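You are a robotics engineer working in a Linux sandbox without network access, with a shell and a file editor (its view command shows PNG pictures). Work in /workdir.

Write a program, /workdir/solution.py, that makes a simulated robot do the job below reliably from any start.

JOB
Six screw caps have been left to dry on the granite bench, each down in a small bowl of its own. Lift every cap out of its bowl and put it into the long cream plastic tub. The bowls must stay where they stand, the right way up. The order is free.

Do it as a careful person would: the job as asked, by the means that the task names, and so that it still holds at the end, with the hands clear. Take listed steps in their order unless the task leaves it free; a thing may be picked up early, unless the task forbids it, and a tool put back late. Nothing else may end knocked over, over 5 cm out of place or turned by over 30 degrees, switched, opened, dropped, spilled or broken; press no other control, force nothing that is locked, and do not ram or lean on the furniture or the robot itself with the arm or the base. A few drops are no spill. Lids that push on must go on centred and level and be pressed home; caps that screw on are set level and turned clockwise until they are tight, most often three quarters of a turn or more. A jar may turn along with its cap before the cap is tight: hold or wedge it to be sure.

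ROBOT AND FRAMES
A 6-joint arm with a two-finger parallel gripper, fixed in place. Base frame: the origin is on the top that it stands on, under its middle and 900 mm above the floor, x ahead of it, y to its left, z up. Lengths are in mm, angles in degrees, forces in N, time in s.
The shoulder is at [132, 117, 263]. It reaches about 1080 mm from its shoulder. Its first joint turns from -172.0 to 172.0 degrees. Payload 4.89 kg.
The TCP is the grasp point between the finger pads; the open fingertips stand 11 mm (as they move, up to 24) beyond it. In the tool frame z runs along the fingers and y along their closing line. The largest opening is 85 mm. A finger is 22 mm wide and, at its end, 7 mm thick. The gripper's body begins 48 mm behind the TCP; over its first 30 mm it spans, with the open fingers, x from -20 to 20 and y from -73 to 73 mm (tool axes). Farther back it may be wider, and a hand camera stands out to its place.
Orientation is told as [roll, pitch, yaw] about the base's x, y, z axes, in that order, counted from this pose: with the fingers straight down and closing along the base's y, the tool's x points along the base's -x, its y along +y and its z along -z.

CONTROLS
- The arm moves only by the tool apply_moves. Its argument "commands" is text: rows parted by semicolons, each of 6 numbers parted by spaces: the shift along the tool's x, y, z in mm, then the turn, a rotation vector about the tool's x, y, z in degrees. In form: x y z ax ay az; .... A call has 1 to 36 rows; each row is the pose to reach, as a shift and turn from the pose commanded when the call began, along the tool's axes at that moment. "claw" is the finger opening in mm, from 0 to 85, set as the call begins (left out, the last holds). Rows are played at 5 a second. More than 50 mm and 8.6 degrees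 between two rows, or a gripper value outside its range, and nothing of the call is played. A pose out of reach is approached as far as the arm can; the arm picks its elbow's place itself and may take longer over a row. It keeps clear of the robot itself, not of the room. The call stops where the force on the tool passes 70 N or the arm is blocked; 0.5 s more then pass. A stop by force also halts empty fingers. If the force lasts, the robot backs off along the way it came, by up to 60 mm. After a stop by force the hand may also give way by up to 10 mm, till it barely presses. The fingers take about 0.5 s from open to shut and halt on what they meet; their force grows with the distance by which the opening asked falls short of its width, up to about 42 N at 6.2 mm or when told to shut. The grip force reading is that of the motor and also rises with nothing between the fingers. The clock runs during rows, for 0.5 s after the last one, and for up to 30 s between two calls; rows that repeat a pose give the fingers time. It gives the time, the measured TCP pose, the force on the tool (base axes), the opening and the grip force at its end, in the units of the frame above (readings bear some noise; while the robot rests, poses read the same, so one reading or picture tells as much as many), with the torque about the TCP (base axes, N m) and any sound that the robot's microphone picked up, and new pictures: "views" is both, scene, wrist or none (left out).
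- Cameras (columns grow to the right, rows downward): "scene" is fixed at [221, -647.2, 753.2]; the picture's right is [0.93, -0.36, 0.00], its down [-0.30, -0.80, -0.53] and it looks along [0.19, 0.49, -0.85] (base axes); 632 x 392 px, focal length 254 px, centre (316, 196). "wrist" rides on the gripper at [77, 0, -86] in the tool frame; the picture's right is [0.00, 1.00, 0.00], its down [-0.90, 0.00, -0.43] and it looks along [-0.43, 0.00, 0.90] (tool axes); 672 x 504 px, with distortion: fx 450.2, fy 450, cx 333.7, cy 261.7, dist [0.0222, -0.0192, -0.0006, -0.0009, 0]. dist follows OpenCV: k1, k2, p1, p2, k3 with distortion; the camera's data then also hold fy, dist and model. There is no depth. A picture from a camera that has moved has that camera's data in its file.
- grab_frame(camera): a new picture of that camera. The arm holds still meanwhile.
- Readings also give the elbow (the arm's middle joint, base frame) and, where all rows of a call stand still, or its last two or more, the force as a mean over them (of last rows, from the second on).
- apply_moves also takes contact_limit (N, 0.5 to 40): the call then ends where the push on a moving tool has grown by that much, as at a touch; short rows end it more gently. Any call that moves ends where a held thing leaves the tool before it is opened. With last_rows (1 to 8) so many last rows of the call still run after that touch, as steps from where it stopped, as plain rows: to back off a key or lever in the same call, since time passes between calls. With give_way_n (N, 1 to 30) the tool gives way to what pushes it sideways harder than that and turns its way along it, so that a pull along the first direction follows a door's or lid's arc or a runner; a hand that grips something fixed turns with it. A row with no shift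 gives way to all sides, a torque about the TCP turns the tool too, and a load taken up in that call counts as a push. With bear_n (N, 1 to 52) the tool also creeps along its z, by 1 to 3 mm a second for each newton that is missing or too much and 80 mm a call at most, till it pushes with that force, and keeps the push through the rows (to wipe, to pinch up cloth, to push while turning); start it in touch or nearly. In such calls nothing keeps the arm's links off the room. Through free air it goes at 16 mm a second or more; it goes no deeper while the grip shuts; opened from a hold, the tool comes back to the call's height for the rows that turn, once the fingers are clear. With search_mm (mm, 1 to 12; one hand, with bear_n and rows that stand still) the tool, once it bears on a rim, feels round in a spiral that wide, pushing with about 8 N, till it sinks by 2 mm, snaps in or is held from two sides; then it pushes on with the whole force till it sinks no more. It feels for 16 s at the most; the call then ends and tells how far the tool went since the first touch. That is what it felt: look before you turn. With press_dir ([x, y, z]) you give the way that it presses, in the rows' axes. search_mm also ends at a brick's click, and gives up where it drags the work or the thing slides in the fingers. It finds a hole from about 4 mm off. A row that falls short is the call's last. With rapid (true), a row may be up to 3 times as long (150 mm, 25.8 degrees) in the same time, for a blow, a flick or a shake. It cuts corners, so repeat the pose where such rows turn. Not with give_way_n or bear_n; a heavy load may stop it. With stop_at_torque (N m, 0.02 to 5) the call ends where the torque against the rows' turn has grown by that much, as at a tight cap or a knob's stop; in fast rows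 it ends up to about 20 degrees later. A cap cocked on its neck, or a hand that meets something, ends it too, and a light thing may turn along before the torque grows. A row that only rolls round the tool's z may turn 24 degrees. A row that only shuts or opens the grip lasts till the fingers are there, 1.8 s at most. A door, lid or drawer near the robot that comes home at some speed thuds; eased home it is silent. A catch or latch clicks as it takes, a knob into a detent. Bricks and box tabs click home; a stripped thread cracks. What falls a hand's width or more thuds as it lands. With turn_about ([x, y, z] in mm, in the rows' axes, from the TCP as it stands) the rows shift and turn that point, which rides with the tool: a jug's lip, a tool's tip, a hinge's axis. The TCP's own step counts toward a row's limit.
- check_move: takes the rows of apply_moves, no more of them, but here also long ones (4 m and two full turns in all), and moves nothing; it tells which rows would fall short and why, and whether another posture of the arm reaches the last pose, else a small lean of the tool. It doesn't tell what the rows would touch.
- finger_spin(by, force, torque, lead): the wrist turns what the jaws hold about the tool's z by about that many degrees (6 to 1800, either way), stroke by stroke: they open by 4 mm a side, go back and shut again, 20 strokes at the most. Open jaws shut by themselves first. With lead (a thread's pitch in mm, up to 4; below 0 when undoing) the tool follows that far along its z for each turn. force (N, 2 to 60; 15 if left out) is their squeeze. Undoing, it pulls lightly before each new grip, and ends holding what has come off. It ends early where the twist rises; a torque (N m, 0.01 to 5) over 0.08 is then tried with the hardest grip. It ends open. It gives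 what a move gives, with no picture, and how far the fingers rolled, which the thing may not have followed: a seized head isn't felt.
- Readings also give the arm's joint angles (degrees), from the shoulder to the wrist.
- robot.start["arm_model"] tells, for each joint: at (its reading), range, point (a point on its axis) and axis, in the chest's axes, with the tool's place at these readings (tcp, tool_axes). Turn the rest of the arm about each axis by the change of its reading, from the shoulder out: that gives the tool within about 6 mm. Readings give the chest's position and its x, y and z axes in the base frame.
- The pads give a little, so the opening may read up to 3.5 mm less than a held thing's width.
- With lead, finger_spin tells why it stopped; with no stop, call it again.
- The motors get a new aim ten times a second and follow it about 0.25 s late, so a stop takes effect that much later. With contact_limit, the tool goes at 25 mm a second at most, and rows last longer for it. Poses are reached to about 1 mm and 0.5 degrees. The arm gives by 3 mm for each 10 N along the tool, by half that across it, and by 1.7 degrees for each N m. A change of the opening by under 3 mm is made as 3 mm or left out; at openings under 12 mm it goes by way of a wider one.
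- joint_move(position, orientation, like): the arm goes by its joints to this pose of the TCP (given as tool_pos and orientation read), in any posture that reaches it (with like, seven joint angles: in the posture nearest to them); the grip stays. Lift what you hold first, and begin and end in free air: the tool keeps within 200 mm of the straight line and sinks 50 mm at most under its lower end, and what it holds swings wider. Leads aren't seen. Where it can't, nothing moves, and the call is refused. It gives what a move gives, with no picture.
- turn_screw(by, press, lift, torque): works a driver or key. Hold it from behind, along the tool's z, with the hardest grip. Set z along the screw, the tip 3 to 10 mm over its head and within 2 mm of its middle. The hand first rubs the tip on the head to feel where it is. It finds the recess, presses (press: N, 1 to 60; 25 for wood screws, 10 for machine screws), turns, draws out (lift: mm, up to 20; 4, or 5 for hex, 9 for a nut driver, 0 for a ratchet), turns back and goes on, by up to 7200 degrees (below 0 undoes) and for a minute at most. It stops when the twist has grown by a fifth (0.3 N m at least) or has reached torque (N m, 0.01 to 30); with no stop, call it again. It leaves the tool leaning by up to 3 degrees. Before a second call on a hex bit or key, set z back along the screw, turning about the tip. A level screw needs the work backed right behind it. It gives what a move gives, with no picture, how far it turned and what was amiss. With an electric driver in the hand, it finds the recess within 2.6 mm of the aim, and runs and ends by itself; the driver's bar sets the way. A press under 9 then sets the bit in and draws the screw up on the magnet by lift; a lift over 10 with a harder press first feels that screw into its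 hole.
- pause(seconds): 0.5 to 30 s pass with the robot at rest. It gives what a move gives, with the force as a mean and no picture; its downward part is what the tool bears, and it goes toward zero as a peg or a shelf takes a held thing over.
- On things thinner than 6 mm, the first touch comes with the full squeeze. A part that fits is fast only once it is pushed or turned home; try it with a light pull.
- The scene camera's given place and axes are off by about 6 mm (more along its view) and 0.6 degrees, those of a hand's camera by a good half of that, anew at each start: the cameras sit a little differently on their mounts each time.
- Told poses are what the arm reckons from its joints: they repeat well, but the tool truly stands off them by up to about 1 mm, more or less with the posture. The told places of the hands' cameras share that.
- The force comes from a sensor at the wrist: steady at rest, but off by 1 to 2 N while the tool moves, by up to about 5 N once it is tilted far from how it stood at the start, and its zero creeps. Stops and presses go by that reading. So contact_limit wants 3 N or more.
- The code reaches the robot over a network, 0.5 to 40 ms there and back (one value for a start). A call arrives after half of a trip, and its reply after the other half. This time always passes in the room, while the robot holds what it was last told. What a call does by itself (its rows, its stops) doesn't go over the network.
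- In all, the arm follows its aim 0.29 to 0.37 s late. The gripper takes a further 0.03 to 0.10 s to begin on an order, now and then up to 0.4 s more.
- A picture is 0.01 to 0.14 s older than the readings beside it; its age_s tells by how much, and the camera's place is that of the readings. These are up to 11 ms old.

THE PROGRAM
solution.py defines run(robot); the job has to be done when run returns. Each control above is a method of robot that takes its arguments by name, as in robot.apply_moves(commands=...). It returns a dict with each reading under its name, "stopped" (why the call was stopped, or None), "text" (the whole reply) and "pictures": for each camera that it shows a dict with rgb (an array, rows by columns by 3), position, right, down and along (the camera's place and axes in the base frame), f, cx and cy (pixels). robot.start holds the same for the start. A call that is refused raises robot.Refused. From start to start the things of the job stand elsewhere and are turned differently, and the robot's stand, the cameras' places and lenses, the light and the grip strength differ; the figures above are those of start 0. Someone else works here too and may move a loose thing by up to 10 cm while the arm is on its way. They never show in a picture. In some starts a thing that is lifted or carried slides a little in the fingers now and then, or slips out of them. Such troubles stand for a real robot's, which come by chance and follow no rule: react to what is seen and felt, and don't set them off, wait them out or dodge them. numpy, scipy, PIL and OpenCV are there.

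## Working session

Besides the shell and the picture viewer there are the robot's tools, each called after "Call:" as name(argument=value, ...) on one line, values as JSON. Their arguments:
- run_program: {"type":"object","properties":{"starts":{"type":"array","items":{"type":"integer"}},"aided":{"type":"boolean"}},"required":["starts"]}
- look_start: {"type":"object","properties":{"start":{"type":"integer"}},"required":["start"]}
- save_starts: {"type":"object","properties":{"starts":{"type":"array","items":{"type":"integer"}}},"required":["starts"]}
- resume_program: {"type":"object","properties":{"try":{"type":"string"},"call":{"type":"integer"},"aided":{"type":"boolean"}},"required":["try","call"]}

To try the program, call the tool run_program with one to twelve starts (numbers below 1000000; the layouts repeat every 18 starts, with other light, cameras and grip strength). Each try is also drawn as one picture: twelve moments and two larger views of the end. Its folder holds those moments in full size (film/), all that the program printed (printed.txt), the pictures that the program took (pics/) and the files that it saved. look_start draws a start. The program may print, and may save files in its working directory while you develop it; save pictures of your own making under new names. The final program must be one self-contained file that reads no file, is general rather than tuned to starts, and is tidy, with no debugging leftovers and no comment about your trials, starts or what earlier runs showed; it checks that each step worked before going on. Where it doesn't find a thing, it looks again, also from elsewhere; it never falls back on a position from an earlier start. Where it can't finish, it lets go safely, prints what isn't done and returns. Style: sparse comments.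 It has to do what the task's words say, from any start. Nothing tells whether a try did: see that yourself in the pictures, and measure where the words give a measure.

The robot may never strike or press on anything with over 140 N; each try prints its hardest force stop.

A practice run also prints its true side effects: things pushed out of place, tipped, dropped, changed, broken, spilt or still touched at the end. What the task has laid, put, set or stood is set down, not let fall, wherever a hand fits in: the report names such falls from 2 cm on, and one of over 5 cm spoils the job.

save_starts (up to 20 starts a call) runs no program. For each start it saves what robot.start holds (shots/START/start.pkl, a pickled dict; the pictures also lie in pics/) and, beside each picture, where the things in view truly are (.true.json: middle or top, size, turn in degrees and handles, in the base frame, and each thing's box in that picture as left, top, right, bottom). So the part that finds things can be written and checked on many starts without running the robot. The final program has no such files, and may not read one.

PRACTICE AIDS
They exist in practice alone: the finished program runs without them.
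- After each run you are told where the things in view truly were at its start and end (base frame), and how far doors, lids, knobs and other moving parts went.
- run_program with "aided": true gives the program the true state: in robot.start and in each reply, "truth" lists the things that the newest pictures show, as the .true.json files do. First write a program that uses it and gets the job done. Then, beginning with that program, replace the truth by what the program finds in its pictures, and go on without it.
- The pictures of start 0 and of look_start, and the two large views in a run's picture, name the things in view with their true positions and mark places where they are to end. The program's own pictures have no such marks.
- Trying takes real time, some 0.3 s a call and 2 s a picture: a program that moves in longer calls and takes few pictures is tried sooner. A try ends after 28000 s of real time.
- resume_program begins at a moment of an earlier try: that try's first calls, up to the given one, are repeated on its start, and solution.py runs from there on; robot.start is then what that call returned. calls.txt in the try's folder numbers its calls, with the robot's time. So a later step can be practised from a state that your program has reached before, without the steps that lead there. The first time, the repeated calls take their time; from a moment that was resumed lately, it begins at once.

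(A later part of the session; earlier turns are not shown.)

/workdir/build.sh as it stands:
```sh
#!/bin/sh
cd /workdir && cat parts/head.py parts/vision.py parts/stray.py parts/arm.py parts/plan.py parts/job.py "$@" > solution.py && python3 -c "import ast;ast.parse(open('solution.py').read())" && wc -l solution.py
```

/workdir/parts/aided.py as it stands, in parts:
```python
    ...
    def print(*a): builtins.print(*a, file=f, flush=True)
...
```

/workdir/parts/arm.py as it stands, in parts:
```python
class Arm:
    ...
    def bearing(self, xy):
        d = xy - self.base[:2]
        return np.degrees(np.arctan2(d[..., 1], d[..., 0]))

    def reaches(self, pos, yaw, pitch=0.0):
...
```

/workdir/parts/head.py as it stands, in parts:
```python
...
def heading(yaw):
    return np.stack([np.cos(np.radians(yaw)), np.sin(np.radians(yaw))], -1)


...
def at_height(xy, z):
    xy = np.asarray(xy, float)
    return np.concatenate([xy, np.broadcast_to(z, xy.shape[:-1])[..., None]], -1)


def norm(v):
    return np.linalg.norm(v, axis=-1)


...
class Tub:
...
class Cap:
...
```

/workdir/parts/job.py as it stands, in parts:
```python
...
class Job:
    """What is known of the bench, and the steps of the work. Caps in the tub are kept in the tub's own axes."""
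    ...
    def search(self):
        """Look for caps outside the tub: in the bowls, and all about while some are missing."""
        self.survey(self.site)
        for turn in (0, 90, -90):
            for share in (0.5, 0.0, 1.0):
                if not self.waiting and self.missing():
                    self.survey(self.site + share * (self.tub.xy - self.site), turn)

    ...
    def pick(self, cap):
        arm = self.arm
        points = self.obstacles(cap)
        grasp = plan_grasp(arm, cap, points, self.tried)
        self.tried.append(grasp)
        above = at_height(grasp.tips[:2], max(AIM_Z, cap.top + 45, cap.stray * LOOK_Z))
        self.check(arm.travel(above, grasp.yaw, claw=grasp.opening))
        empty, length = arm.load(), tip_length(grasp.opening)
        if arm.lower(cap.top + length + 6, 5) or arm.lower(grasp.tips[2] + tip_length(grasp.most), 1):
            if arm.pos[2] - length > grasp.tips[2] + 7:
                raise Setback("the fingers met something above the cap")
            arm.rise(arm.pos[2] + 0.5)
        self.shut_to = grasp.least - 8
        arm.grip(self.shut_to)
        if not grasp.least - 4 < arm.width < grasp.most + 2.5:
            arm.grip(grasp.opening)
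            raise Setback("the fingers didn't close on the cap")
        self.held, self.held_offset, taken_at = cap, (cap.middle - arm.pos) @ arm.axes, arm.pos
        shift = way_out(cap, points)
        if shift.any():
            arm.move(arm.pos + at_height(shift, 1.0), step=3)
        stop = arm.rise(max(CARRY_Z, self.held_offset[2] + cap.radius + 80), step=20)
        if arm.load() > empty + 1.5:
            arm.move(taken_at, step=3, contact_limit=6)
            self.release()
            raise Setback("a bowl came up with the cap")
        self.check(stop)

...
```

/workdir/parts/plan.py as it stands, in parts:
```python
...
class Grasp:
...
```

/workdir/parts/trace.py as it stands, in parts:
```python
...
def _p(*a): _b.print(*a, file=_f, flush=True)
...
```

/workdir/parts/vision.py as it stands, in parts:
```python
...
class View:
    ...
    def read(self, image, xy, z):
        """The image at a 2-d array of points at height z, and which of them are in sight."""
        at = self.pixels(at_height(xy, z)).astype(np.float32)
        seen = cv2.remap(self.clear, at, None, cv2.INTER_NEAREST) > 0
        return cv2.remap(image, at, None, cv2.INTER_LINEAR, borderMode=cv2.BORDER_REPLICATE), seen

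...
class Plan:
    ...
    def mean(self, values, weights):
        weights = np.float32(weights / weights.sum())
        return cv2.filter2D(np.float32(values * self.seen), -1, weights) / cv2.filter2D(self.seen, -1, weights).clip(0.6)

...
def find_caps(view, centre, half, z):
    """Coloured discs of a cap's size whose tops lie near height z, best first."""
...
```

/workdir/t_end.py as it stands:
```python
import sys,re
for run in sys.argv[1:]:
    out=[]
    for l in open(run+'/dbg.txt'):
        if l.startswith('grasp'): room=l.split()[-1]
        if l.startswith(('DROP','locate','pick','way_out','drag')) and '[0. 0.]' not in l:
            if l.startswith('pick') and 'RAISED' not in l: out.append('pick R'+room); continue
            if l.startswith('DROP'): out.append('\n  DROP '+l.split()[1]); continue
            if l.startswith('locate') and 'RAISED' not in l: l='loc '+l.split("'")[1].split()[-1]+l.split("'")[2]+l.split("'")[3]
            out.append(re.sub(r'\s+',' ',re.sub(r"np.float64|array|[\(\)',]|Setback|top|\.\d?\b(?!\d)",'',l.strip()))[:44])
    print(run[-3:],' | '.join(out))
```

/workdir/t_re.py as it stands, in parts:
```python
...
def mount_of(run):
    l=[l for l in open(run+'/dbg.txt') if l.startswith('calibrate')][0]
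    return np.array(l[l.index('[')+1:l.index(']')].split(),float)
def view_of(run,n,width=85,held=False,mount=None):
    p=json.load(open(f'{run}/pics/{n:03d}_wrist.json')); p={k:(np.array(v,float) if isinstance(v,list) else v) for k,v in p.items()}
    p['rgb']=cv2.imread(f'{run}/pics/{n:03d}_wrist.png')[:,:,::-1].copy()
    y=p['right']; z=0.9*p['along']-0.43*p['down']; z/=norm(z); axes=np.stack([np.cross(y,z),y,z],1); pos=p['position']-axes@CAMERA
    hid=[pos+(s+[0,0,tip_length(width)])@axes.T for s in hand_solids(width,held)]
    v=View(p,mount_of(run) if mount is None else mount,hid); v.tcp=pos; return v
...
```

```bash
cd /workdir && python3 t_end.py runs/017_start312; grep "^load" runs/017_start312/dbg.txt | awk '{printf "%s ", $2}'; echo; grep -A16 -m1 "^locate" runs/017_start312/dbg.txt | cut -c1-170
```

```text
312 pick R5.0 | 
  DROP r18 | pick R0.2 | pick R5.0 | pick R1.9 | 
  DROP r29 | loc s0.81 [ 382 -407 9] tilt 1 | drag_clear [-15. 9.] | loc s0.94 [ 371 -402 8] tilt 1 | pick R-3.6 | pick R3.9 | pick R1.9 | 
  DROP r29 | loc s0.86 [ 374 -385 10] tilt 2 | drag_clear [ -9. -12.] | loc s0.93 [ 368 -395 9] tilt 4 | pick R-3.3 | pick R4.1 | 
  DROP r18 | loc s1.00 [ 377 -409 9] tilt 2 | drag_clear [-12. 12.] | loc s1.00 [ 370. -402 10. ] tilt 1 | pick R-3.2
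-0.7 -0.0 0.1 0.2 -0.0 0.5 -0.1 0.4 -0.2 0.3 0.1 0.5 -0.3 0.4 0.2 0.5 0.4 0.7 -0.1 0.9 
locate ('r29 [ 382.1 -407.8] top18.2 s0.81', array([ 382.1, -407.8,    9.7]), 'tilt 1')
grasp [ 382.1 -407.8    7.5] open 64 least 58 most 58 turn -20 aside 0 room -6.8
play t249 [371.3, -402.1, 119.7] [0.0, 0.2, -92.2] F[0.9, -0.3, -0.3] w0.0 {'claw': 0.0}  
play t252 [371.8, -401.7, 49.2] [0.0, 0.2, -92.1] F[0.2, -0.1, 0.0] w0.0 {'contact_limit': 4}  
play t256 [372.0, -402.0, 39.0] [0.0, 0.1, -92.1] F[-0.1, -0.7, 0.7] w0.0 {'contact_limit': 4} stopped in row 14: the force on the tool changed by as much as was asked; t
play t258 [357.7, -393.4, 38.7] [0.2, 0.1, -92.1] F[2.6, -0.8, 5.5] w0.0 {'bear_n': 5}  
play t260 [356.9, -392.3, 152.7] [0.0, 0.1, -92.1] F[0.2, 0.2, -0.9] w0.0 {}  
drag_clear [-15.   9.]
play t262 [387.9, -420.8, 155.2] [0.0, 0.1, -52.1] F[0.2, 0.6, 0.1] w85.1 {'claw': 85.0}  
play t266 [355.7, -417.0, 155.4] [0.2, 0.1, -137.4] F[0.2, 0.0, -0.6] w85.1 {'claw': 85.0}  
play t271 [384.1, -394.3, 154.9] [-0.1, -0.2, 3.1] F[-0.1, -0.1, -0.5] w85.1 {'claw': 85.0}  
play t273 [390.7, -389.9, 154.7] [-0.1, -0.1, 32.7] F[-0.1, -0.2, -0.5] w85.1 {'claw': 85.0}  
locate ('r29 [ 371.8 -402.7] top16.6 s0.94', array([ 371.8, -402.7,    8.3]), 'tilt 1')
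grasp [ 367.1 -397.5    6.1] open 64 least 58 most 58 turn 5 aside 7 room -3.6
play t277 [367.3, -398.1, 120.1] [0.1, -0.2, -47.1] F[0.3, 0.2, 0.3] w64.3 {'claw': np.float64(64.19585960754083)}  
load -0.2
play t282 [367.1, -397.6, 40.9] [0.1, -0.2, -47.0] F[0.0, -0.6, 0.0] w64.3 {'contact_limit': 4}  
```

```bash
cd /workdir && cat t_re.py | head -40; cat parts/drops.py | head -40; head -45 runs/016_start312/calls.txt | cut -c1-110; sed -n 1,51p runs/016_start312/dbg.txt | grep -v "^play" | cut -c1-330
```

```text
import sys,json,glob,time,re,pickle
exec(open('parts/head.py').read()+open('parts/vision.py').read()+open('parts/stray.py').read()+open('parts/arm.py').read()+open('parts/plan.py').read()+open('parts/job.py').read())
np.set_printoptions(precision=2,suppress=True,linewidth=200)
def mount_of(run):
    l=[l for l in open(run+'/dbg.txt') if l.startswith('calibrate')][0]
    return np.array(l[l.index('[')+1:l.index(']')].split(),float)
def view_of(run,n,width=85,held=False,mount=None):
    p=json.load(open(f'{run}/pics/{n:03d}_wrist.json')); p={k:(np.array(v,float) if isinstance(v,list) else v) for k,v in p.items()}
    p['rgb']=cv2.imread(f'{run}/pics/{n:03d}_wrist.png')[:,:,::-1].copy()
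    y=p['right']; z=0.9*p['along']-0.43*p['down']; z/=norm(z); axes=np.stack([np.cross(y,z),y,z],1); pos=p['position']-axes@CAMERA
    hid=[pos+(s+[0,0,tip_length(width)])@axes.T for s in hand_solids(width,held)]
    v=View(p,mount_of(run) if mount is None else mount,hid); v.tcp=pos; return v
def draw(v,outlines):
    im=np.ascontiguousarray(v.picture['rgb'][:,:,::-1]); im[v.clear==0]//=2
    for P,c in outlines: cv2.polylines(im,[v.pixels(P).astype(np.int32)],True,c)
    return im
def pics_between(run,t0,t1):
    files=sorted(f for f in glob.glob(run+'/pics/*.png') if '/000_' not in f)
    times=[float(l.split()[1]) for l in open(run+'/calls.txt') if 'grab' in l]
    return [int(f.split('/')[-1].split('_')[0]) for f,t in zip(files,times) if t0<=t<=t1 and 'wrist' in f]


def run(robot):
    import pickle
    job = Job(robot); arm = job.arm; known = {}; log = []
    grab = robot.grab_frame
    def grabbing(**k):
        r = grab(**k)
        for t in r.get('truth', []):
            if 'size' in t: known[t['name'] if t['name'].endswith((' cap', ' lid')) else (t['name'], round(t['centre'][0] / 60), round(t['centre'][1] / 60))] = dict(t, at=arm.reply['time_s'])
        return r
    robot.grab_frame = grabbing
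    job.find_site(); job.calibrate(); job.find_tub()
    rng = np.random.default_rng(int(robot.start['pictures']['scene']['f'] * 1000))
    homes = np.array([c.xy for c in job.waiting]); site = job.site.copy()
    first = job.look_at(site, SURVEY_Z)
    pack = lambda v: dict(picture=v.picture, clear=v.clear)
    for k in range(11):
        if not job.waiting: break
        cap = min(job.waiting, key=lambda c: norm(c.xy - job.tub.xy) + 400 * rng.random())
        try: job.pick(cap)
        except Setback as e:
            arm.rise(160); continue
        cap = job.held
        name = min((n for n in known if isinstance(n, str) and known[n]['size'][2] < 70), key=lambda n: norm(known[n]['centre'][:2] - cap.xy))
        z = (130, 100)[k % 2]
        p = cap.xy + rng.uniform(0.05, 0.7) * (job.tub.xy + rng.uniform(-50, 50, 2) - cap.xy)
        arm.travel(at_height(p, z), arm.bearing(p) + rng.uniform(-40, 40))
        arm.play([(arm.pos + at_height(30 * i * heading(arm.bearing(p)), 0), arm.axes) for i in (1, 2, 2)], claw=85.0); job.held = None
        arm.rise(160); views = [job.look_at(p, SURVEY_Z)]
        xy = np.array(known[name]['centre'][:2])
        if norm(xy - p) < 250 and known[name]['centre'][2] > 0:
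            for turn in (-85, 0, 85):
                yaw = arm.bearing(xy) + turn
                arm.travel(at_height(xy + 20 * heading(yaw), 150), yaw); views.append(job.look())
        log.append(dict(name=name, z=z, drop=p, cap=(cap.xy, cap.radius, cap.colour), bowls=list(job.bowls), known=dict(known), views=[pack(v) for v in views], now=arm.reply['time_s']))
        for c in job.loose_caps(views[0], p, 300):
            if any(norm(c.xy - h) < 12 for h in homes) and all(norm(c.xy - w.xy) > 25 for w in job.waiting): job.waiting.append(c)
    pickle.dump(dict(log=log, mount=job.mount, homes=homes, tub=(job.tub.xy, job.tub.yaw), first=pack(first), scene=robot.start['pictures']['scene']), open('drops.pkl', 'wb'))
1 3.9 s apply_moves
2 6.7 s apply_moves
3 6.7 s grab_frame
4 9.3 s apply_moves
5 9.3 s grab_frame
6 13.3 s apply_moves
7 13.3 s grab_frame
8 17.3 s apply_moves
9 17.3 s grab_frame
10 21.0 s apply_moves
11 21.0 s grab_frame
12 24.5 s apply_moves
13 24.5 s grab_frame
14 28.0 s apply_moves
15 28.0 s grab_frame
16 32.8 s apply_moves
17 32.8 s grab_frame
18 45.5 s apply_moves
19 45.5 s grab_frame
20 54.6 s apply_moves
21 54.6 s grab_frame
22 56.3 s apply_moves
23 56.3 s grab_frame
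24 58.1 s apply_moves
25 60.6 s apply_moves
26 64.0 s apply_moves
27 66.0 s apply_moves
28 68.3 s apply_moves
29 70.2 s apply_moves
30 71.4 s apply_moves
31 73.0 s apply_moves
32 76.7 s apply_moves
33 76.7 s grab_frame
34 82.5 s apply_moves
35 82.5 s grab_frame
36 89.2 s apply_moves
37 89.2 s grab_frame
38 93.0 s apply_moves
39 93.0 s grab_frame
40 97.8 s apply_moves
41 99.7 s apply_moves
42 99.7 s grab_frame
43 102.6 s apply_moves
44 104.7 s apply_moves
45 112.5 s apply_moves
flat_caps ['r18 [ 171.2 -294.9] top29.1 s0.97', 'r29 [ 364.4 -297.7] top22.5 s0.96', 'r18 [ 269.6 -394.2] top22.5 s0.95', 'r18 [ 464.9 -396.7] top22.5 s0.91', 'r18 [ 369.6 -493.3] top22.5 s0.89']
survey (['r18 [ 171.2 -294.9] top29.1 s0.97', 'r29 [ 364.4 -297.7] top22.5 s0.96', 'r18 [ 269.6 -394.2] top22.5 s0.95', 'r18 [ 464.9 -396.7] top22.5 s0.91', 'r18 [ 369.6 -493.3] top22.5 s0.89'], [False, False, False, False, False], 6)
flat_caps ['r29 [ 362.9 -297.2] top27.1 s0.96', 'r18 [ 269.7 -394.1] top22.5 s0.93', 'r18 [ 369.8 -493.4] top22.5 s0.90', 'r18 [ 464.6 -396.6] top22.5 s0.88', 'r18 [ 170.  -295.8] top22.5 s0.85']
survey (['r29 [ 362.9 -297.2] top27.1 s0.96', 'r18 [ 170.  -295.8] top22.5 s0.97', 'r18 [ 269.7 -394.1] top22.5 s0.95', 'r18 [ 464.6 -396.6] top22.5 s0.91', 'r18 [ 369.8 -493.4] top22.5 s0.89'], [False, False, False, False, False], 6)
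flat_caps ['r18 [ 167.7 -297. ] top22.5 s0.98', 'r29 [ 362.2 -299.2] top22.5 s0.97', 'r18 [ 267.1 -395.3] top22.5 s0.95', 'r18 [ 367.4 -494.2] top22.5 s0.94', 'r29 [ 262.5 -201.1] top22.5 s0.93', 'r18 [ 462.5 -397.9] top22.5 s0.91']
survey (['r29 [ 362.2 -299.2] top22.5 s0.96', 'r18 [ 167.7 -297. ] top22.5 s0.97', 'r18 [ 267.1 -395.3] top22.5 s0.95', 'r18 [ 462.5 -397.9] top22.5 s0.91', 'r18 [ 367.4 -494.2] top22.5 s0.89', 'r29 [ 262.5 -201.1] top22.5 s0.93'], [False, False, False, False, False, False], 7)
calibrate [-1.8  3.3  3.2 -0.3 -0.  -0.4]
flat_caps ['r29 [ 266.5 -202.1] top22.5 s0.96', 'r29 [ 362.9 -299.9] top27.3 s0.96', 'r18 [ 171.2 -297.1] top22.5 s0.96', 'r18 [ 269.6 -395.9] top22.5 s0.92', 'r18 [ 464.  -399.9] top22.5 s0.90', 'r18 [ 368.3 -494.7] top22.5 s0.84']
survey (['r29 [ 362.9 -299.9] top27.3 s0.96', 'r29 [ 266.5 -202.1] top22.5 s0.93', 'r18 [ 171.2 -297.1] top22.5 s0.97', 'r18 [ 269.6 -395.9] top22.5 s0.95', 'r18 [ 464.  -399.9] top22.5 s0.91', 'r18 [ 368.3 -494.7] top22.5 s0.89'], [False, False, False, False, False, False], 7)
see_tub (True, Tub(xy=array([ 712.8, -665.4]), yaw=np.float64(33.18741214587448)), [])
plan (np.float64(29.0), array([-20.,  20.]), 'lift 0.0 yaw -42 pitch 0')
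grasp Grasp(xy=array([ 362.9, -299.9]), yaw=np.float64(-44.73559677685651), width=np.float64(58.0), opening=np.float64(64.0), room=np.float64(3.0611115904661617)) turn 0 aside 0 room 3.1
flat_caps ['r29 [ 365.1 -300.4] top22.5 s0.97']
grasp Grasp(xy=array([ 365.1, -300.4]), yaw=np.float64(-44.575574083822126), width=np.float64(58.0), opening=np.float64(64.0), room=np.float64(1.8839999999999986)) turn 0 aside 0 room 1.9
flat_caps ['r29 [ 364.9 -300.4] top22.5 s0.97']
grasp Grasp(xy=array([ 364.9, -300.4]), yaw=np.float64(-44.5989794572456), width=np.float64(58.0), opening=np.float64(64.0), room=np.float64(1.8839999999999986)) turn 0 aside 0 room 1.9
drag_clear [0. 0.]
grasp Grasp(xy=array([ 364.9, -300.4]), yaw=np.float64(-44.5989794572456), width=np.float64(58.0), opening=np.float64(64.0), room=np.float64(1.8839999999999986)) turn 0 aside 0 room 1.9
way_out [0. 0.]
pick ('r29 [ 364.9 -300.4] top22.5 s0.97', 57.3, array([ 0.1, -0.2, 19.3]))
DROP r29 [ 364.9 -300.4] top22.5 s0.97 [ 373.6 -380.9]
see_tub (True, Tub(xy=array([ 713.1, -665. ]), yaw=np.float64(33.25590855166863)), [])
flat_caps ['r18 [ 270. -396.] top22.5 s0.95', 'r18 [ 463.8 -399.7] top22.5 s0.94', 'r18 [ 368.5 -494.6] top22.5 s0.90']
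survey (['r29 [ 266.5 -202.1] top22.5 s0.93', 'r18 [ 171.2 -297.1] top22.5 s0.97', 'r18 [ 270. -396.] top22.5 s0.95', 'r18 [ 463.8 -399.7] top22.5 s0.91', 'r18 [ 368.5 -494.6] top22.5 s0.89', 'r29 [ 376.7 -429.2] top27.3 s0.96'], [False, False, False, False, False, True], 7)
plan (np.float64(29.0), array([-28.,  20.]), 'lift 0.0 yaw -42 pitch 0')
```

```bash
cd /workdir && cat > t_state.py <<'EOF'
exec(open('t_re.py').read())
run=sys.argv[1]; n=int(sys.argv[2])
v=view_of(run,n)
L=[l for l in open(run+'/dbg.txt')]
i=[k for k,l in enumerate(L) if l.startswith('calibrate')][0]
s=[l for l in L[i:] if l.startswith('survey')][0]
homes=np.array([m.split() for m in re.findall(r'r\d\d \[(.*?)\]',s)],float)
caps=[c for c in find_caps(v,homes.mean(0),250,22.5) if norm(homes-c.xy).min()<8]
t=[l for l in L if l.startswith('see_tub')][0]
txy=[float(x) for x in re.search(r'array\(\[(.*?)\]',t).group(1).split(',')]; yaw=float(re.search(r'yaw=np.float64\((.*?)\)',t).group(1))
print(len(caps),txy,yaw)
open('parts/resume.py','w').write('''

def _state(self):
    self.mount = np.array(%r); self.tub = Tub(np.array(%r), %r)
    self.known = [Cap(np.array(xy), r, 22.5, np.array(c), 0.95, r) for xy, r, c in %r]
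    self.site = np.mean([c.xy for c in self.known], 0)
Job.find_site = _state
Job.calibrate = lambda self: None
'''%(mount_of(run).tolist(),txy,yaw,[(c.xy.round(1).tolist(),c.radius,c.colour.astype(float).round(3).tolist()) for c in caps]))
EOF
ls runs/016_start312/pics | head -30 | tr '\n' ' '; python3 t_state.py runs/016_start312 8; cat parts/resume.py
```

```text
000_scene.json 000_scene.png 000_wrist.json 000_wrist.png 004_wrist.json 004_wrist.png 006_wrist.json 006_wrist.png 009_wrist.json 009_wrist.png 011_wrist.json 011_wrist.png 014_wrist.json 014_wrist.png 016_wrist.json 016_wrist.png 019_wrist.json 019_wrist.png 021_wrist.json 021_wrist.png 024_wrist.json 024_wrist.png 027_wrist.json 027_wrist.png 029_wrist.json 029_wrist.png 043_wrist.json 043_wrist.png 046_wrist.json 046_wrist.png Traceback (most recent call last):
  File "/workdir/t_state.py", line 3, in <module>
    v=view_of(run,n)
  File "<string>", line 8, in view_of
FileNotFoundError: [Errno 2] No such file or directory: 'runs/016_start312/pics/008_wrist.json'
cat: parts/resume.py: No such file or directory
```

```bash
cd /workdir && python3 t_state.py runs/016_start312 21; cat parts/resume.py; ./build.sh parts/trace.py parts/resume.py
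```

```text
6 [712.8, -665.4] 33.18741214587448


def _state(self):
    self.mount = np.array([-1.8, 3.3, 3.2, -0.3, -0.0, -0.4]); self.tub = Tub(np.array([712.8, -665.4]), 33.18741214587448)
    self.known = [Cap(np.array(xy), r, 22.5, np.array(c), 0.95, r) for xy, r, c in [([266.2, -202.1], 29.0, [-0.031, -0.13, -0.286]), ([171.0, -297.1], 18.0, [-0.108, 0.712, -0.324]), ([364.4, -300.5], 29.0, [-0.012, 0.158, -0.418]), ([269.4, -395.9], 18.0, [-0.149, -0.569, -0.33]), ([463.7, -399.7], 18.0, [-0.342, 0.391, -0.376]), ([368.1, -494.5], 18.0, [-0.074, 0.157, -0.621])]]
    self.site = np.mean([c.xy for c in self.known], 0)
Job.find_site = _state
Job.calibrate = lambda self: None
1119 solution.py
```

Call:
resume_program(try="016_start312", call=32, aided=true)

```text
start 312: the program ran to its end; ended at 360 s after 128 calls; force stops 0; side effects: none; picture: runs/018_start312/film.png
truly, at the start (base frame, mm): strawberry jam jar lid middle [265.0, -201.0, 15.0], turned -45.0 degrees; food tub middle [712.0, -665.0, 30.0], turned -147.0 degrees; peanut butter jar lid middle [364.0, -300.0, 15.0], turned -45.0 degrees; sweetener bottle cap middle [170.0, -297.0, 15.0], turned -45.0 degrees; honey bottle cap middle [269.0, -396.0, 15.0], turned -45.0 degrees; soy sauce bottle cap middle [368.0, -495.0, 15.0], turned -45.0 degrees; fabric softener bottle cap middle [463.0, -399.0, 15.0], turned -45.0 degrees; bowl middle [364.0, -300.0, 26.0], turned -45.0 degrees; bowl middle [265.0, -201.0, 26.0], turned -45.0 degrees; bowl middle [463.0, -399.0, 26.0], turned -45.0 degrees; bowl middle [269.0, -396.0, 24.0], turned -45.0 degrees; bowl middle [170.0, -297.0, 24.0], turned -45.0 degrees; bowl middle [368.0, -495.0, 26.0], turned -45.0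 degrees
truly, at the end (base frame, mm): strawberry jam jar lid middle [737.0, -670.0, 12.0], turned -46.0 degrees; food tub middle [713.0, -666.0, 30.0], turned -147.0 degrees; peanut butter jar lid middle [656.0, -687.0, 12.0], turned 24.0 degrees; sweetener bottle cap middle [736.0, -613.0, 12.0], turned 22.0 degrees; honey bottle cap middle [781.0, -633.0, 12.0], turned -145.0 degrees; soy sauce bottle cap middle [700.0, -712.0, 12.0], turned -48.0 degrees; fabric softener bottle cap middle [695.0, -638.0, 12.0], turned -57.0 degrees; bowl middle [364.0, -300.0, 26.0], turned -45.0 degrees; bowl middle [269.0, -396.0, 24.0], turned -45.0 degrees; bowl middle [265.0, -201.0, 26.0], turned -45.0 degrees; bowl middle [170.0, -297.0, 24.0], turned -45.0 degrees; bowl middle [463.0, -399.0, 26.0], turned -45.0 degrees; bowl middle [368.0, -495.0, 26.0], turned -45.0 degrees; bowl middle [127.0, -467.0, 27.0], turned -45.0 degrees; boiled potato middle [267.0, -586.0, 25.0], turned -42.0 degrees; saucer middle [255.0, -608.0, 11.0], turned -45.0 degrees
truly, parts that move: kitchen scale tare button slides from 0 (shut) to 2 (open) mm: -0 at the start, -0 to -0 on the way, -0 at the end; can crusher ram slides from 0 (shut) to 105 (open) mm: -0 at the start, -0 to -0 on the way, -0 at the end
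All six caps are in the tub.
```

```bash
cd /workdir && grep -A14 -m1 "^locate" runs/018_start312/dbg.txt | cut -c1-170;  grep "^load" runs/018_start312/dbg.txt | awk '{printf "%s ", $2}'
```

```text
locate ('r29 [ 375.8 -423.8] top60.2 s0.81', array([ 375.8, -423.8,   30.4]), 'tilt 82')
drag_clear [0. 0.]
grasp [ 375.8 -423.8   52.2] open 34 least 16 most 16 turn 30 aside 0 room 2.5
play t109 [375.5, -424.1, 119.8] [0.1, -0.1, -23.4] F[0.1, 0.0, 0.2] w34.6 {'claw': np.float64(34.229807612751785)}  
load -0.1
play t112 [375.7, -424.0, 89.7] [0.2, -0.1, -23.4] F[-0.1, -0.1, 0.2] w34.6 {'contact_limit': 4}  
play t115 [375.7, -423.6, 77.2] [0.2, -0.1, -23.4] F[0.1, -0.5, 0.1] w34.6 {'contact_limit': 4}  
play t117 [375.7, -423.7, 77.4] [0.1, -0.1, -23.4] F[-0.1, -0.1, 0.7] w15.4 {'claw': 7.5}  
way_out [-3.  6.]
play t118 [372.9, -417.8, 78.4] [0.2, -0.1, -23.4] F[0.2, -0.2, -0.2] w15.4 {}  
play t120 [372.8, -417.9, 155.8] [0.1, -0.1, -23.4] F[0.1, -0.1, 0.0] w15.4 {}  
load -0.2
pick ('r29 [ 375.8 -423.8] top60.2 s0.81', 15.4, array([-0. ,  0. , 46.8]))
plan (np.float64(29.0), array([-28.,  20.]), 'lift 0.0 yaw -42 pitch 0')
play t127 [671.8, -655.6, 180.4] [-0.1, -0.1, -23.4] F[-0.1, 0.3, 0.7] w15.4 {}  
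-0.1 -0.2 -0.2 0.2 -0.3 0.7 0.2 0.5 -0.2 -0.0 0.1 0.7 
```

```bash
cd /workdir && cat > parts/bad.py <<'EOF'

_good = plan_grasp
def plan_grasp(arm, cap, points, tried):
    if cap.stray and not tried:
        return Grasp(np.array([368.7, -424.0, 24.5]), 1.67, 46.0, 15.5, 30.0, 1.0)
    return _good(arm, cap, points, tried)
EOF
./build.sh parts/trace.py parts/resume.py parts/bad.py
```

```text
1125 solution.py
```

Call:
resume_program(try="016_start312", call=32, aided=true)

```text
start 312: the program ran to its end; ended at 434 s after 158 calls; force stops 0; side effects: none; picture: runs/019_start312/film.png
truly, at the start (base frame, mm): strawberry jam jar lid middle [265.0, -201.0, 15.0], turned -45.0 degrees; food tub middle [712.0, -665.0, 30.0], turned -147.0 degrees; peanut butter jar lid middle [364.0, -300.0, 15.0], turned -45.0 degrees; sweetener bottle cap middle [170.0, -297.0, 15.0], turned -45.0 degrees; honey bottle cap middle [269.0, -396.0, 15.0], turned -45.0 degrees; soy sauce bottle cap middle [368.0, -495.0, 15.0], turned -45.0 degrees; fabric softener bottle cap middle [463.0, -399.0, 15.0], turned -45.0 degrees; bowl middle [364.0, -300.0, 26.0], turned -45.0 degrees; bowl middle [265.0, -201.0, 26.0], turned -45.0 degrees; bowl middle [463.0, -399.0, 26.0], turned -45.0 degrees; bowl middle [269.0, -396.0, 24.0], turned -45.0 degrees; bowl middle [170.0, -297.0, 24.0], turned -45.0 degrees; bowl middle [368.0, -495.0, 26.0], turned -45.0 degrees
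truly, at the end (base frame, mm): strawberry jam jar lid middle [682.0, -661.0, 27.0], turned -13.0 degrees; food tub middle [712.0, -665.0, 30.0], turned -147.0 degrees; peanut butter jar lid middle [684.0, -660.0, 12.0], turned -64.0 degrees; sweetener bottle cap middle [731.0, -615.0, 12.0], turned 23.0 degrees; honey bottle cap middle [773.0, -637.0, 12.0], turned -155.0 degrees; soy sauce bottle cap middle [738.0, -676.0, 12.0], turned -29.0 degrees; fabric softener bottle cap middle [695.0, -712.0, 12.0], turned -57.0 degrees; bowl middle [364.0, -300.0, 26.0], turned -45.0 degrees; bowl middle [269.0, -396.0, 24.0], turned -45.0 degrees; bowl middle [265.0, -201.0, 26.0], turned -45.0 degrees; bowl middle [170.0, -297.0, 24.0], turned -45.0 degrees; bowl middle [463.0, -399.0, 26.0], turned -45.0 degrees; bowl middle [368.0, -495.0, 26.0], turned -45.0 degrees; bowl middle [127.0, -467.0, 27.0], turned -45.0 degrees; boiled potato middle [267.0, -586.0, 25.0], turned -42.0 degrees; saucer middle [255.0, -608.0, 11.0], turned -45.0 degrees
truly, parts that move: kitchen scale tare button slides from 0 (shut) to 2 (open) mm: -0 at the start, -0 to -0 on the way, -0 at the end; can crusher ram slides from 0 (shut) to 105 (open) mm: -0 at the start, -0 to -0 on the way, -0 at the end
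Looking again: a cap slipped out of the fingers.
All six caps are in the tub.
```

```bash
cd /workdir && grep -A24 -m1 "^locate" runs/019_start312/dbg.txt | cut -c1-150;  python3 t_end.py runs/019_start312; grep "^load" runs/019_start312/dbg.txt | awk '{printf "%s ", $2}'
```

```text
locate ('r29 [ 375.7 -423.7] top59.9 s0.82', array([ 375.7, -423.7,   30.2]), 'tilt 82')
drag_clear [0. 0.]
grasp [ 375.7 -423.7   51.9] open 34 least 16 most 16 turn 30 aside 0 room 2.2
play t194 [376.0, -423.1, 119.7] [0.0, 0.0, -23.2] F[0.2, 0.2, 0.1] w34.6 {'claw': np.float64(34.177652029088286)}  
load 0.2
play t197 [376.0, -423.3, 90.1] [0.0, 0.0, -23.1] F[0.2, -0.2, 0.2] w34.6 {'contact_limit': 4}  
play t200 [376.4, -423.8, 77.3] [0.0, 0.0, -23.1] F[0.3, -0.2, 0.0] w34.6 {'contact_limit': 4}  
play t202 [376.4, -423.8, 77.3] [0.0, 0.0, -23.6] F[-0.4, 0.1, 0.1] w15.4 {'claw': 7.5}  
way_out [-3.  6.]
play t203 [372.9, -418.4, 78.4] [0.0, 0.0, -23.6] F[0.2, 0.1, -0.3] w15.4 {}  
play t205 [372.3, -417.4, 156.4] [0.0, 0.0, -23.6] F[-0.3, -0.7, -0.2] w6.7 {} stopped in row 7: the held thing left the tool; the commanded pose is n
load 0.3
pick RAISED Setback('a cap slipped out of the fingers')
play t207 [372.3, -417.4, 156.2] [0.0, 0.0, -23.6] F[0.2, -0.1, -0.5] w6.7 {}  
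play t211 [686.0, -639.5, 220.0] [-0.1, -5.0, -45.8] F[-0.3, -0.2, -0.4] w85.1 {'claw': 85.0}  
see_tub (True, Tub(xy=array([ 712.6, -665.2]), yaw=np.float64(33.2211086996579)), ['r18 [ 15.4 -22.9] top19.5 s0.94', 'r18 [-39.8 -29.1] top19.5 s0.87
play t216 [339.3, -373.5, 299.6] [0.2, -0.3, -53.2] F[0.2, -0.3, -0.4] w85.1 {'claw': 85.0}  
flat_caps ['r18 [ 269.8 -395.9] top22.5 s0.96']
survey (['r29 [ 266.2 -202. ] top22.5 s0.97', 'r18 [ 171.1 -296.9] top22.5 s0.94', 'r18 [ 269.8 -395.9] top22.5 s0.92', 'r29 [ 365.6 -386.1] top22.5 s
plan (np.float64(29.0), array([-20.,  20.]), 'lift 0.0 yaw -42 pitch 0')
play t220 [379.2, -403.6, 155.0] [0.1, 0.0, -51.9] F[-0.5, 0.3, 0.2] w85.1 {'claw': 85.0}  
play t224 [350.7, -401.2, 154.7] [0.1, 0.1, -136.7] F[0.1, -0.1, -0.6] w85.1 {'claw': 85.0}  
play t229 [380.1, -379.4, 154.8] [0.0, 0.1, 3.8] F[-0.2, -0.5, -0.1] w85.1 {'claw': 85.0}  
play t231 [386.4, -374.1, 154.7] [0.0, 0.2, 33.5] F[0.3, -0.4, -0.3] w85.1 {'claw': 85.0}  
locate ('r29 [ 366.5 -387.9] top17.8 s0.93', array([ 366.5, -387.9,    8.9]), 'tilt 2')
312 pick R5.0 | pick R5.0 | loc s0.82 [ 375 -423 30] tilt 82 | way_out [-3. 6.] | pick RAISED a cap slipped out of the fingers | loc s0.93 [ 366 -387 8] tilt 2 | drag_clear [ 0. -9.] | loc s0.96 [ 366 -394. 8] tilt 2 | pick R-3.0 | pick R1.9 | pick R3.9 | pick R4.1
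-0.4 0.3 0.3 0.4 0.2 0.3 -0.0 0.1 -0.1 0.8 -0.3 0.4 -0.2 0.1 
```

```bash
cd /workdir && cat > parts/bad.py <<'EOF'

_good = plan_grasp
def plan_grasp(arm, cap, points, tried):
    if cap.stray and not any(g.most == 30 for g in tried):
        return Grasp(np.array([368.7, -424.0, 24.5]), 1.67, 46.0, 15.5, 30.0, 1.0)
    return _good(arm, cap, points, tried)
Job.next_cap = lambda self: min(self.waiting, key=lambda c: not c.stray)
EOF
./build.sh parts/trace.py parts/resume.py parts/bad.py
```

```text
1126 solution.py
```

Call:
resume_program(try="016_start312", call=32, aided=true)

```text
start 312: the program ran to its end; ended at 453 s after 169 calls; force stops 0; side effects: bowl was to be left alone; picture: runs/020_start312/film.png
truly, at the start (base frame, mm): strawberry jam jar lid middle [265.0, -201.0, 15.0], turned -45.0 degrees; food tub middle [712.0, -665.0, 30.0], turned -147.0 degrees; peanut butter jar lid middle [364.0, -300.0, 15.0], turned -45.0 degrees; sweetener bottle cap middle [170.0, -297.0, 15.0], turned -45.0 degrees; honey bottle cap middle [269.0, -396.0, 15.0], turned -45.0 degrees; soy sauce bottle cap middle [368.0, -495.0, 15.0], turned -45.0 degrees; fabric softener bottle cap middle [463.0, -399.0, 15.0], turned -45.0 degrees; bowl middle [364.0, -300.0, 26.0], turned -45.0 degrees; bowl middle [265.0, -201.0, 26.0], turned -45.0 degrees; bowl middle [463.0, -399.0, 26.0], turned -45.0 degrees; bowl middle [269.0, -396.0, 24.0], turned -45.0 degrees; bowl middle [170.0, -297.0, 24.0], turned -45.0 degrees; bowl middle [368.0, -495.0, 26.0], turned -45.0 degrees
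truly, at the end (base frame, mm): food tub middle [712.0, -665.0, 30.0], turned -147.0 degrees; peanut butter jar lid middle [670.0, -665.0, 27.0], turned -19.0 degrees; sweetener bottle cap middle [724.0, -625.0, 12.0], turned 22.0 degrees; honey bottle cap middle [773.0, -634.0, 12.0], turned -157.0 degrees; soy sauce bottle cap middle [736.0, -679.0, 12.0], turned 1.0 degrees; fabric softener bottle cap middle [697.0, -715.0, 12.0], turned -58.0 degrees; bowl middle [367.0, -297.0, 26.0], turned -37.0 degrees; bowl middle [266.0, -394.0, 24.0], turned -44.0 degrees; bowl middle [265.0, -201.0, 26.0], turned -45.0 degrees; bowl middle [170.0, -297.0, 24.0], turned -45.0 degrees; bowl middle [362.0, -449.0, 26.0], turned -44.0 degrees; bowl middle [474.0, -400.0, 26.0], turned -51.0 degrees; bowl middle [127.0, -467.0, 27.0], turned -45.0 degrees; boiled potato middle [267.0, -586.0, 25.0], turned -42.0 degrees; saucer middle [255.0, -608.0, 11.0], turned -45.0 degrees; boiled potato middle [247.0, -625.0, 24.0], turned -47.0 degrees
truly, parts that move: kitchen scale tare button slides from 0 (shut) to 2 (open) mm: -0 at the start, -0 to -0 on the way, -0 at the end; can crusher ram slides from 0 (shut) to 105 (open) mm: -0 at the start, -0 to -0 on the way, -0 at the end
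Looking again: a bowl came up with the cap.
Looking again: the fingers met something above the cap.
All six caps are in the tub.
```

```bash
cd /workdir && grep "^load" runs/020_start312/dbg.txt | awk '{printf "%s ", $2}'; sed -i 's/arm.load() > empty + 1.5/arm.load() > empty + 1.8/' parts/job.py
cat > parts/moved.py <<'EOF'


# harness: falsifies what the program believes, as if things had been moved since they were seen
_mv, _pl = Job.move_cap, Job.place
def _moving(self):
    if not hasattr(self, 'rng'):
        self.rng = np.random.default_rng(int(self.robot.start['pictures']['scene']['f'] * 1000)); self.n = 0
        far = max(self.known, key=lambda c: norm(c.xy - self.site))
        d = 90 * (far.xy - self.site) / norm(far.xy - self.site)
        for b in self.bowls:
            if norm(b.xy - far.xy) < 20: b.xy = b.xy + d
        far.xy = far.xy + d; _p('MOVED cap', far.xy - d, far.xy)
    return _mv(self)
def _placing(self):
    self.n += 1
    if self.n in (1, 3, 5):
        d = self.rng.uniform(40, 100) * heading(self.rng.uniform(0, 360))
        if self.arm.reaches(at_height(self.tub.xy + d, 130), self.arm.bearing(self.tub.xy)) or True:
            self.tub = Tub(self.tub.xy + d, self.tub.yaw + self.rng.uniform(-15, 15)); _p('MOVED tub', d)
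    return _pl(self)
Job.move_cap, Job.place = _moving, _placing
EOF
./build.sh parts/trace.py parts/moved.py
```

```text
-0.4 3.0 -0.3 -0.0 0.5 0.1 0.3 -0.2 0.3 -0.1 0.4 -0.1 0.6 -0.1 0.6 1132 solution.py
```

Call:
run_program(starts=[320], aided=true)

```text
start 320: the program ran to its end; ended at 349 s after 155 calls; force stops 0; side effects: none; picture: runs/021_start320/film.png
truly, at the start (base frame, mm): strawberry jam jar lid middle [301.0, -237.0, 15.0], turned -45.0 degrees; food tub middle [597.0, -717.0, 30.0], turned 48.0 degrees; peanut butter jar lid middle [400.0, -336.0, 15.0], turned -45.0 degrees; sweetener bottle cap middle [205.0, -332.0, 15.0], turned -45.0 degrees; honey bottle cap middle [304.0, -431.0, 15.0], turned -45.0 degrees; soy sauce bottle cap middle [403.0, -530.0, 15.0], turned -45.0 degrees; fabric softener bottle cap middle [499.0, -435.0, 15.0], turned -45.0 degrees; bowl middle [301.0, -237.0, 26.0], turned -45.0 degrees; bowl middle [400.0, -336.0, 26.0], turned -45.0 degrees
truly, at the end (base frame, mm): strawberry jam jar lid middle [596.0, -748.0, 12.0], turned -58.0 degrees; food tub middle [597.0, -717.0, 30.0], turned 48.0 degrees; peanut butter jar lid middle [600.0, -684.0, 12.0], turned -58.0 degrees; sweetener bottle cap middle [547.0, -770.0, 12.0], turned -72.0 degrees; honey bottle cap middle [647.0, -667.0, 12.0], turned -117.0 degrees; soy sauce bottle cap middle [548.0, -721.0, 12.0], turned -30.0 degrees; fabric softener bottle cap middle [644.0, -712.0, 12.0], turned -43.0 degrees; bowl middle [400.0, -336.0, 26.0], turned -45.0 degrees; bowl middle [304.0, -431.0, 24.0], turned -45.0 degrees; bowl middle [301.0, -237.0, 26.0], turned -45.0 degrees; bowl middle [205.0, -332.0, 24.0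], turned -45.0 degrees; bowl middle [499.0, -435.0, 26.0], turned -45.0 degrees; bowl middle [403.0, -530.0, 26.0], turned -45.0 degrees; bowl middle [163.0, -502.0, 27.0], turned -45.0 degrees; boiled potato middle [302.0, -621.0, 25.0], turned -42.0 degrees; saucer middle [290.0, -643.0, 11.0], turned -45.0 degrees
truly, parts that move: kitchen scale tare button slides from 0 (shut) to 2 (open) mm: -0 at the start, -0 to -0 on the way, -0 at the end
All six caps are in the tub.
```

```bash
cd /workdir && ./build.sh && awk '{ if (length($0) > 120) print FILENAME": "FNR": "length($0) }' solution.py | wc -l; awk '{ if (length($0) > 130) print FNR": "length($0) }' solution.py | tr '\n' ' '; python3 -m pyflakes solution.py 2>&1 | head; python3 - <<'EOF'
import re,ast
s=open('/workdir/solution.py').read()
t=ast.parse(s)
names=set()
for n in ast.walk(t):
    if isinstance(n,(ast.FunctionDef,ast.ClassDef)): names.add(n.name)
for n in t.body:
    if isinstance(n,ast.Assign):
        for x in ast.walk(n.targets[0]):
            if isinstance(x,ast.Name): names.add(x.id)
print([n for n in names if len(re.findall(r'\b'+n+r'\b',s))<2])
print(len(re.findall(r'#',s)), s.count('"""')//2)
EOF
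grep -n -B3 -A2 "^class Arm" solution.py
```

```text
1078 solution.py
29
129: 140 262: 135 892: 131 
python3.13: No module named pyflakes
['run']
1 61
429-    fit = min(fits, key=lambda fit: fit.cost)
430-    return replace(posed(fit.x), score=np.mean(np.abs(fit.fun[:-3]) < 0.6))
431-
432:class Arm:
433-    """Keeps the commanded pose, from which the rows of a move are counted."""
434-
```

```bash
cd /workdir && for f in head vision stray arm plan job; do awk -v f=$f '{ if (length($0) > 120) print f":"FNR": "$0 }' parts/$f.py; done
```

```text
head:71:     return np.interp(back, [38, 46, 56, 64], [11, 14, 14, 20]), np.interp(back, [10, 19, 37.5, 46, 50], [7, 14.5, 14.5, 29, 31.5])
head:86:     pad = [(x, y, z) for x in (-12, 12) for y, z in ((out, 0), (out + 8, 0), (out + 15, -18), (out + 15, -38), (out, -38))]
head:129:         return np.vstack([at_height(self.xy + self.radius * s * ring(120), self.radius * BOWL_SHAPE * h) for h, s in zip(heights, spreads)])
vision:77:         tensor = blurred(np.dstack([dx * dx - dy * dy, 2 * dx * dy, dx * dx + dy * dy]).reshape(*seen.shape, 3, 3).sum(3), 0.8)
vision:82:         return cv2.filter2D(np.float32(values * self.seen), -1, weights) / cv2.filter2D(self.seen, -1, weights).clip(0.6)
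vision:89:         along = sum(cv2.filter2D(self.edges[..., i], -1, np.float32(band * n)) for i, n in enumerate((nx * nx - ny * ny, 2 * nx * ny)))
vision:128:             colours, seen = view.read(view.colours, xy + np.array([0.3, 0.5, 0.7, 1.2])[:, None, None] * size * ring(36), z)
vision:160:     fits = [(fit, radius) for radius in BOWL_RADII for fit in [fit_circle(view, xy, radius, BOWL_SHAPE * radius)] if fit]
vision:182:     """The tub's pose fitted to its rim, the share of the rim in sight that confirms it, and whether that fixes it both ways."""
vision:192:         fit = least_squares(lambda v: np.r_[Tub(v[:2], v[2]).distance(edge) - v[3], 0.2 * (v[:2] - guess.xy), 0.5 * v[3]],
stray:11:     """Patches that have a cap's colour and are none of the others: the cap as it would lie there, and the outline in pixels."""
stray:26:     """The cap posed so as to fill its outlines in several views, parts of which may be hidden. Its score tells how well."""
stray:35:         gaps = np.concatenate([((outline @ ways).max(0) - (view.pixels(rims) @ ways).max(0)) * view.pixel_size(v[:2], v[2])
stray:41:     fits = [least_squares(residuals, [*cap.middle, *lean, 0], x_scale=[1, 1, 3, 0.1, 0.1, 0.5], max_nfev=25) for lean in leans]
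plan:22:     """The grip from above that is square to the cap and leaves the hand most room: by its sides, or by its faces if on edge."""
plan:34:         cost += 100 * (not arm.reaches(at_height(cap.xy, LOOK_Z), yaw)) - 0.1 * min(to_stand, 60) + 4 * (least == CAP_HEIGHT)
plan:79:                     able = arm.reaches(tcp, yaw, pitch) & arm.reaches(tcp + [0, 0, 100], yaw, pitch) & (best[:, 0] > tilt_cost)
plan:106:     beside = np.interp(gap, [-40, -3, 1, 3, 6], [120, 70, 8, 2, 0]) + np.interp(finger_gap, [-20, -2, 1, 3, 6], [28, 20, 6, 2, 0])
plan:135:         total = sum(fixed[r][k] + sum(crowding(spots[r].uv[k], spots[r].closing[k], r, spots[o].uv[m], o) for o, m in plan[:i])
job:98:             if at_home and cap.score > 0.7 or cap.score > 0.8 and self.may_have_strayed(cap) and self.tub.distance(cap.xy) > 0:
job:179:             guesses = [(score - norm(tub.xy - self.site) / 5000, tub.xy) for tub, score in find_tubs(view, np.zeros(2), REACH)]
job:186:         """Bring the list of caps in the tub up to date. One that isn't seen is kept unless its place is plainly empty."""
job:188:         seen = [levelled(view, cap, TUB_FLOOR) for cap in find_caps(view, tub.xy, 120, TUB_FLOOR + CAP_HEIGHT) if cap.score > 0.6]
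job:223:         return min(self.waiting, key=lambda c: (self.misses(c) > 1, c in self.known, c.radius != radius, norm(c.xy - self.tub.xy)))
job:242:             self.waiting = [other for other in self.waiting if norm(other.xy - cap.xy) > 15 or other.radius != cap.radius]
job:265:         """Draw a cap that lies too far under the bowls' rims to a freer place with the shut fingers; gives the shift."""
job:269:         worth = free.clip(max=cap.radius + 20) - 0.2 * norm(places - cap.xy) - [max(self.outside(xy), 40) for xy in places]
job:275:                   key=lambda yaw: sum(finger_room(points, at_height(start + k * shift, low), yaw, 0, 0) for k in (0, 0, 1)))
job:332:                 stack = max([c.top - TUB_FLOOR for c in self.lying if norm(c.xy - uv) < c.radius + cap.radius - 3], default=0)
```

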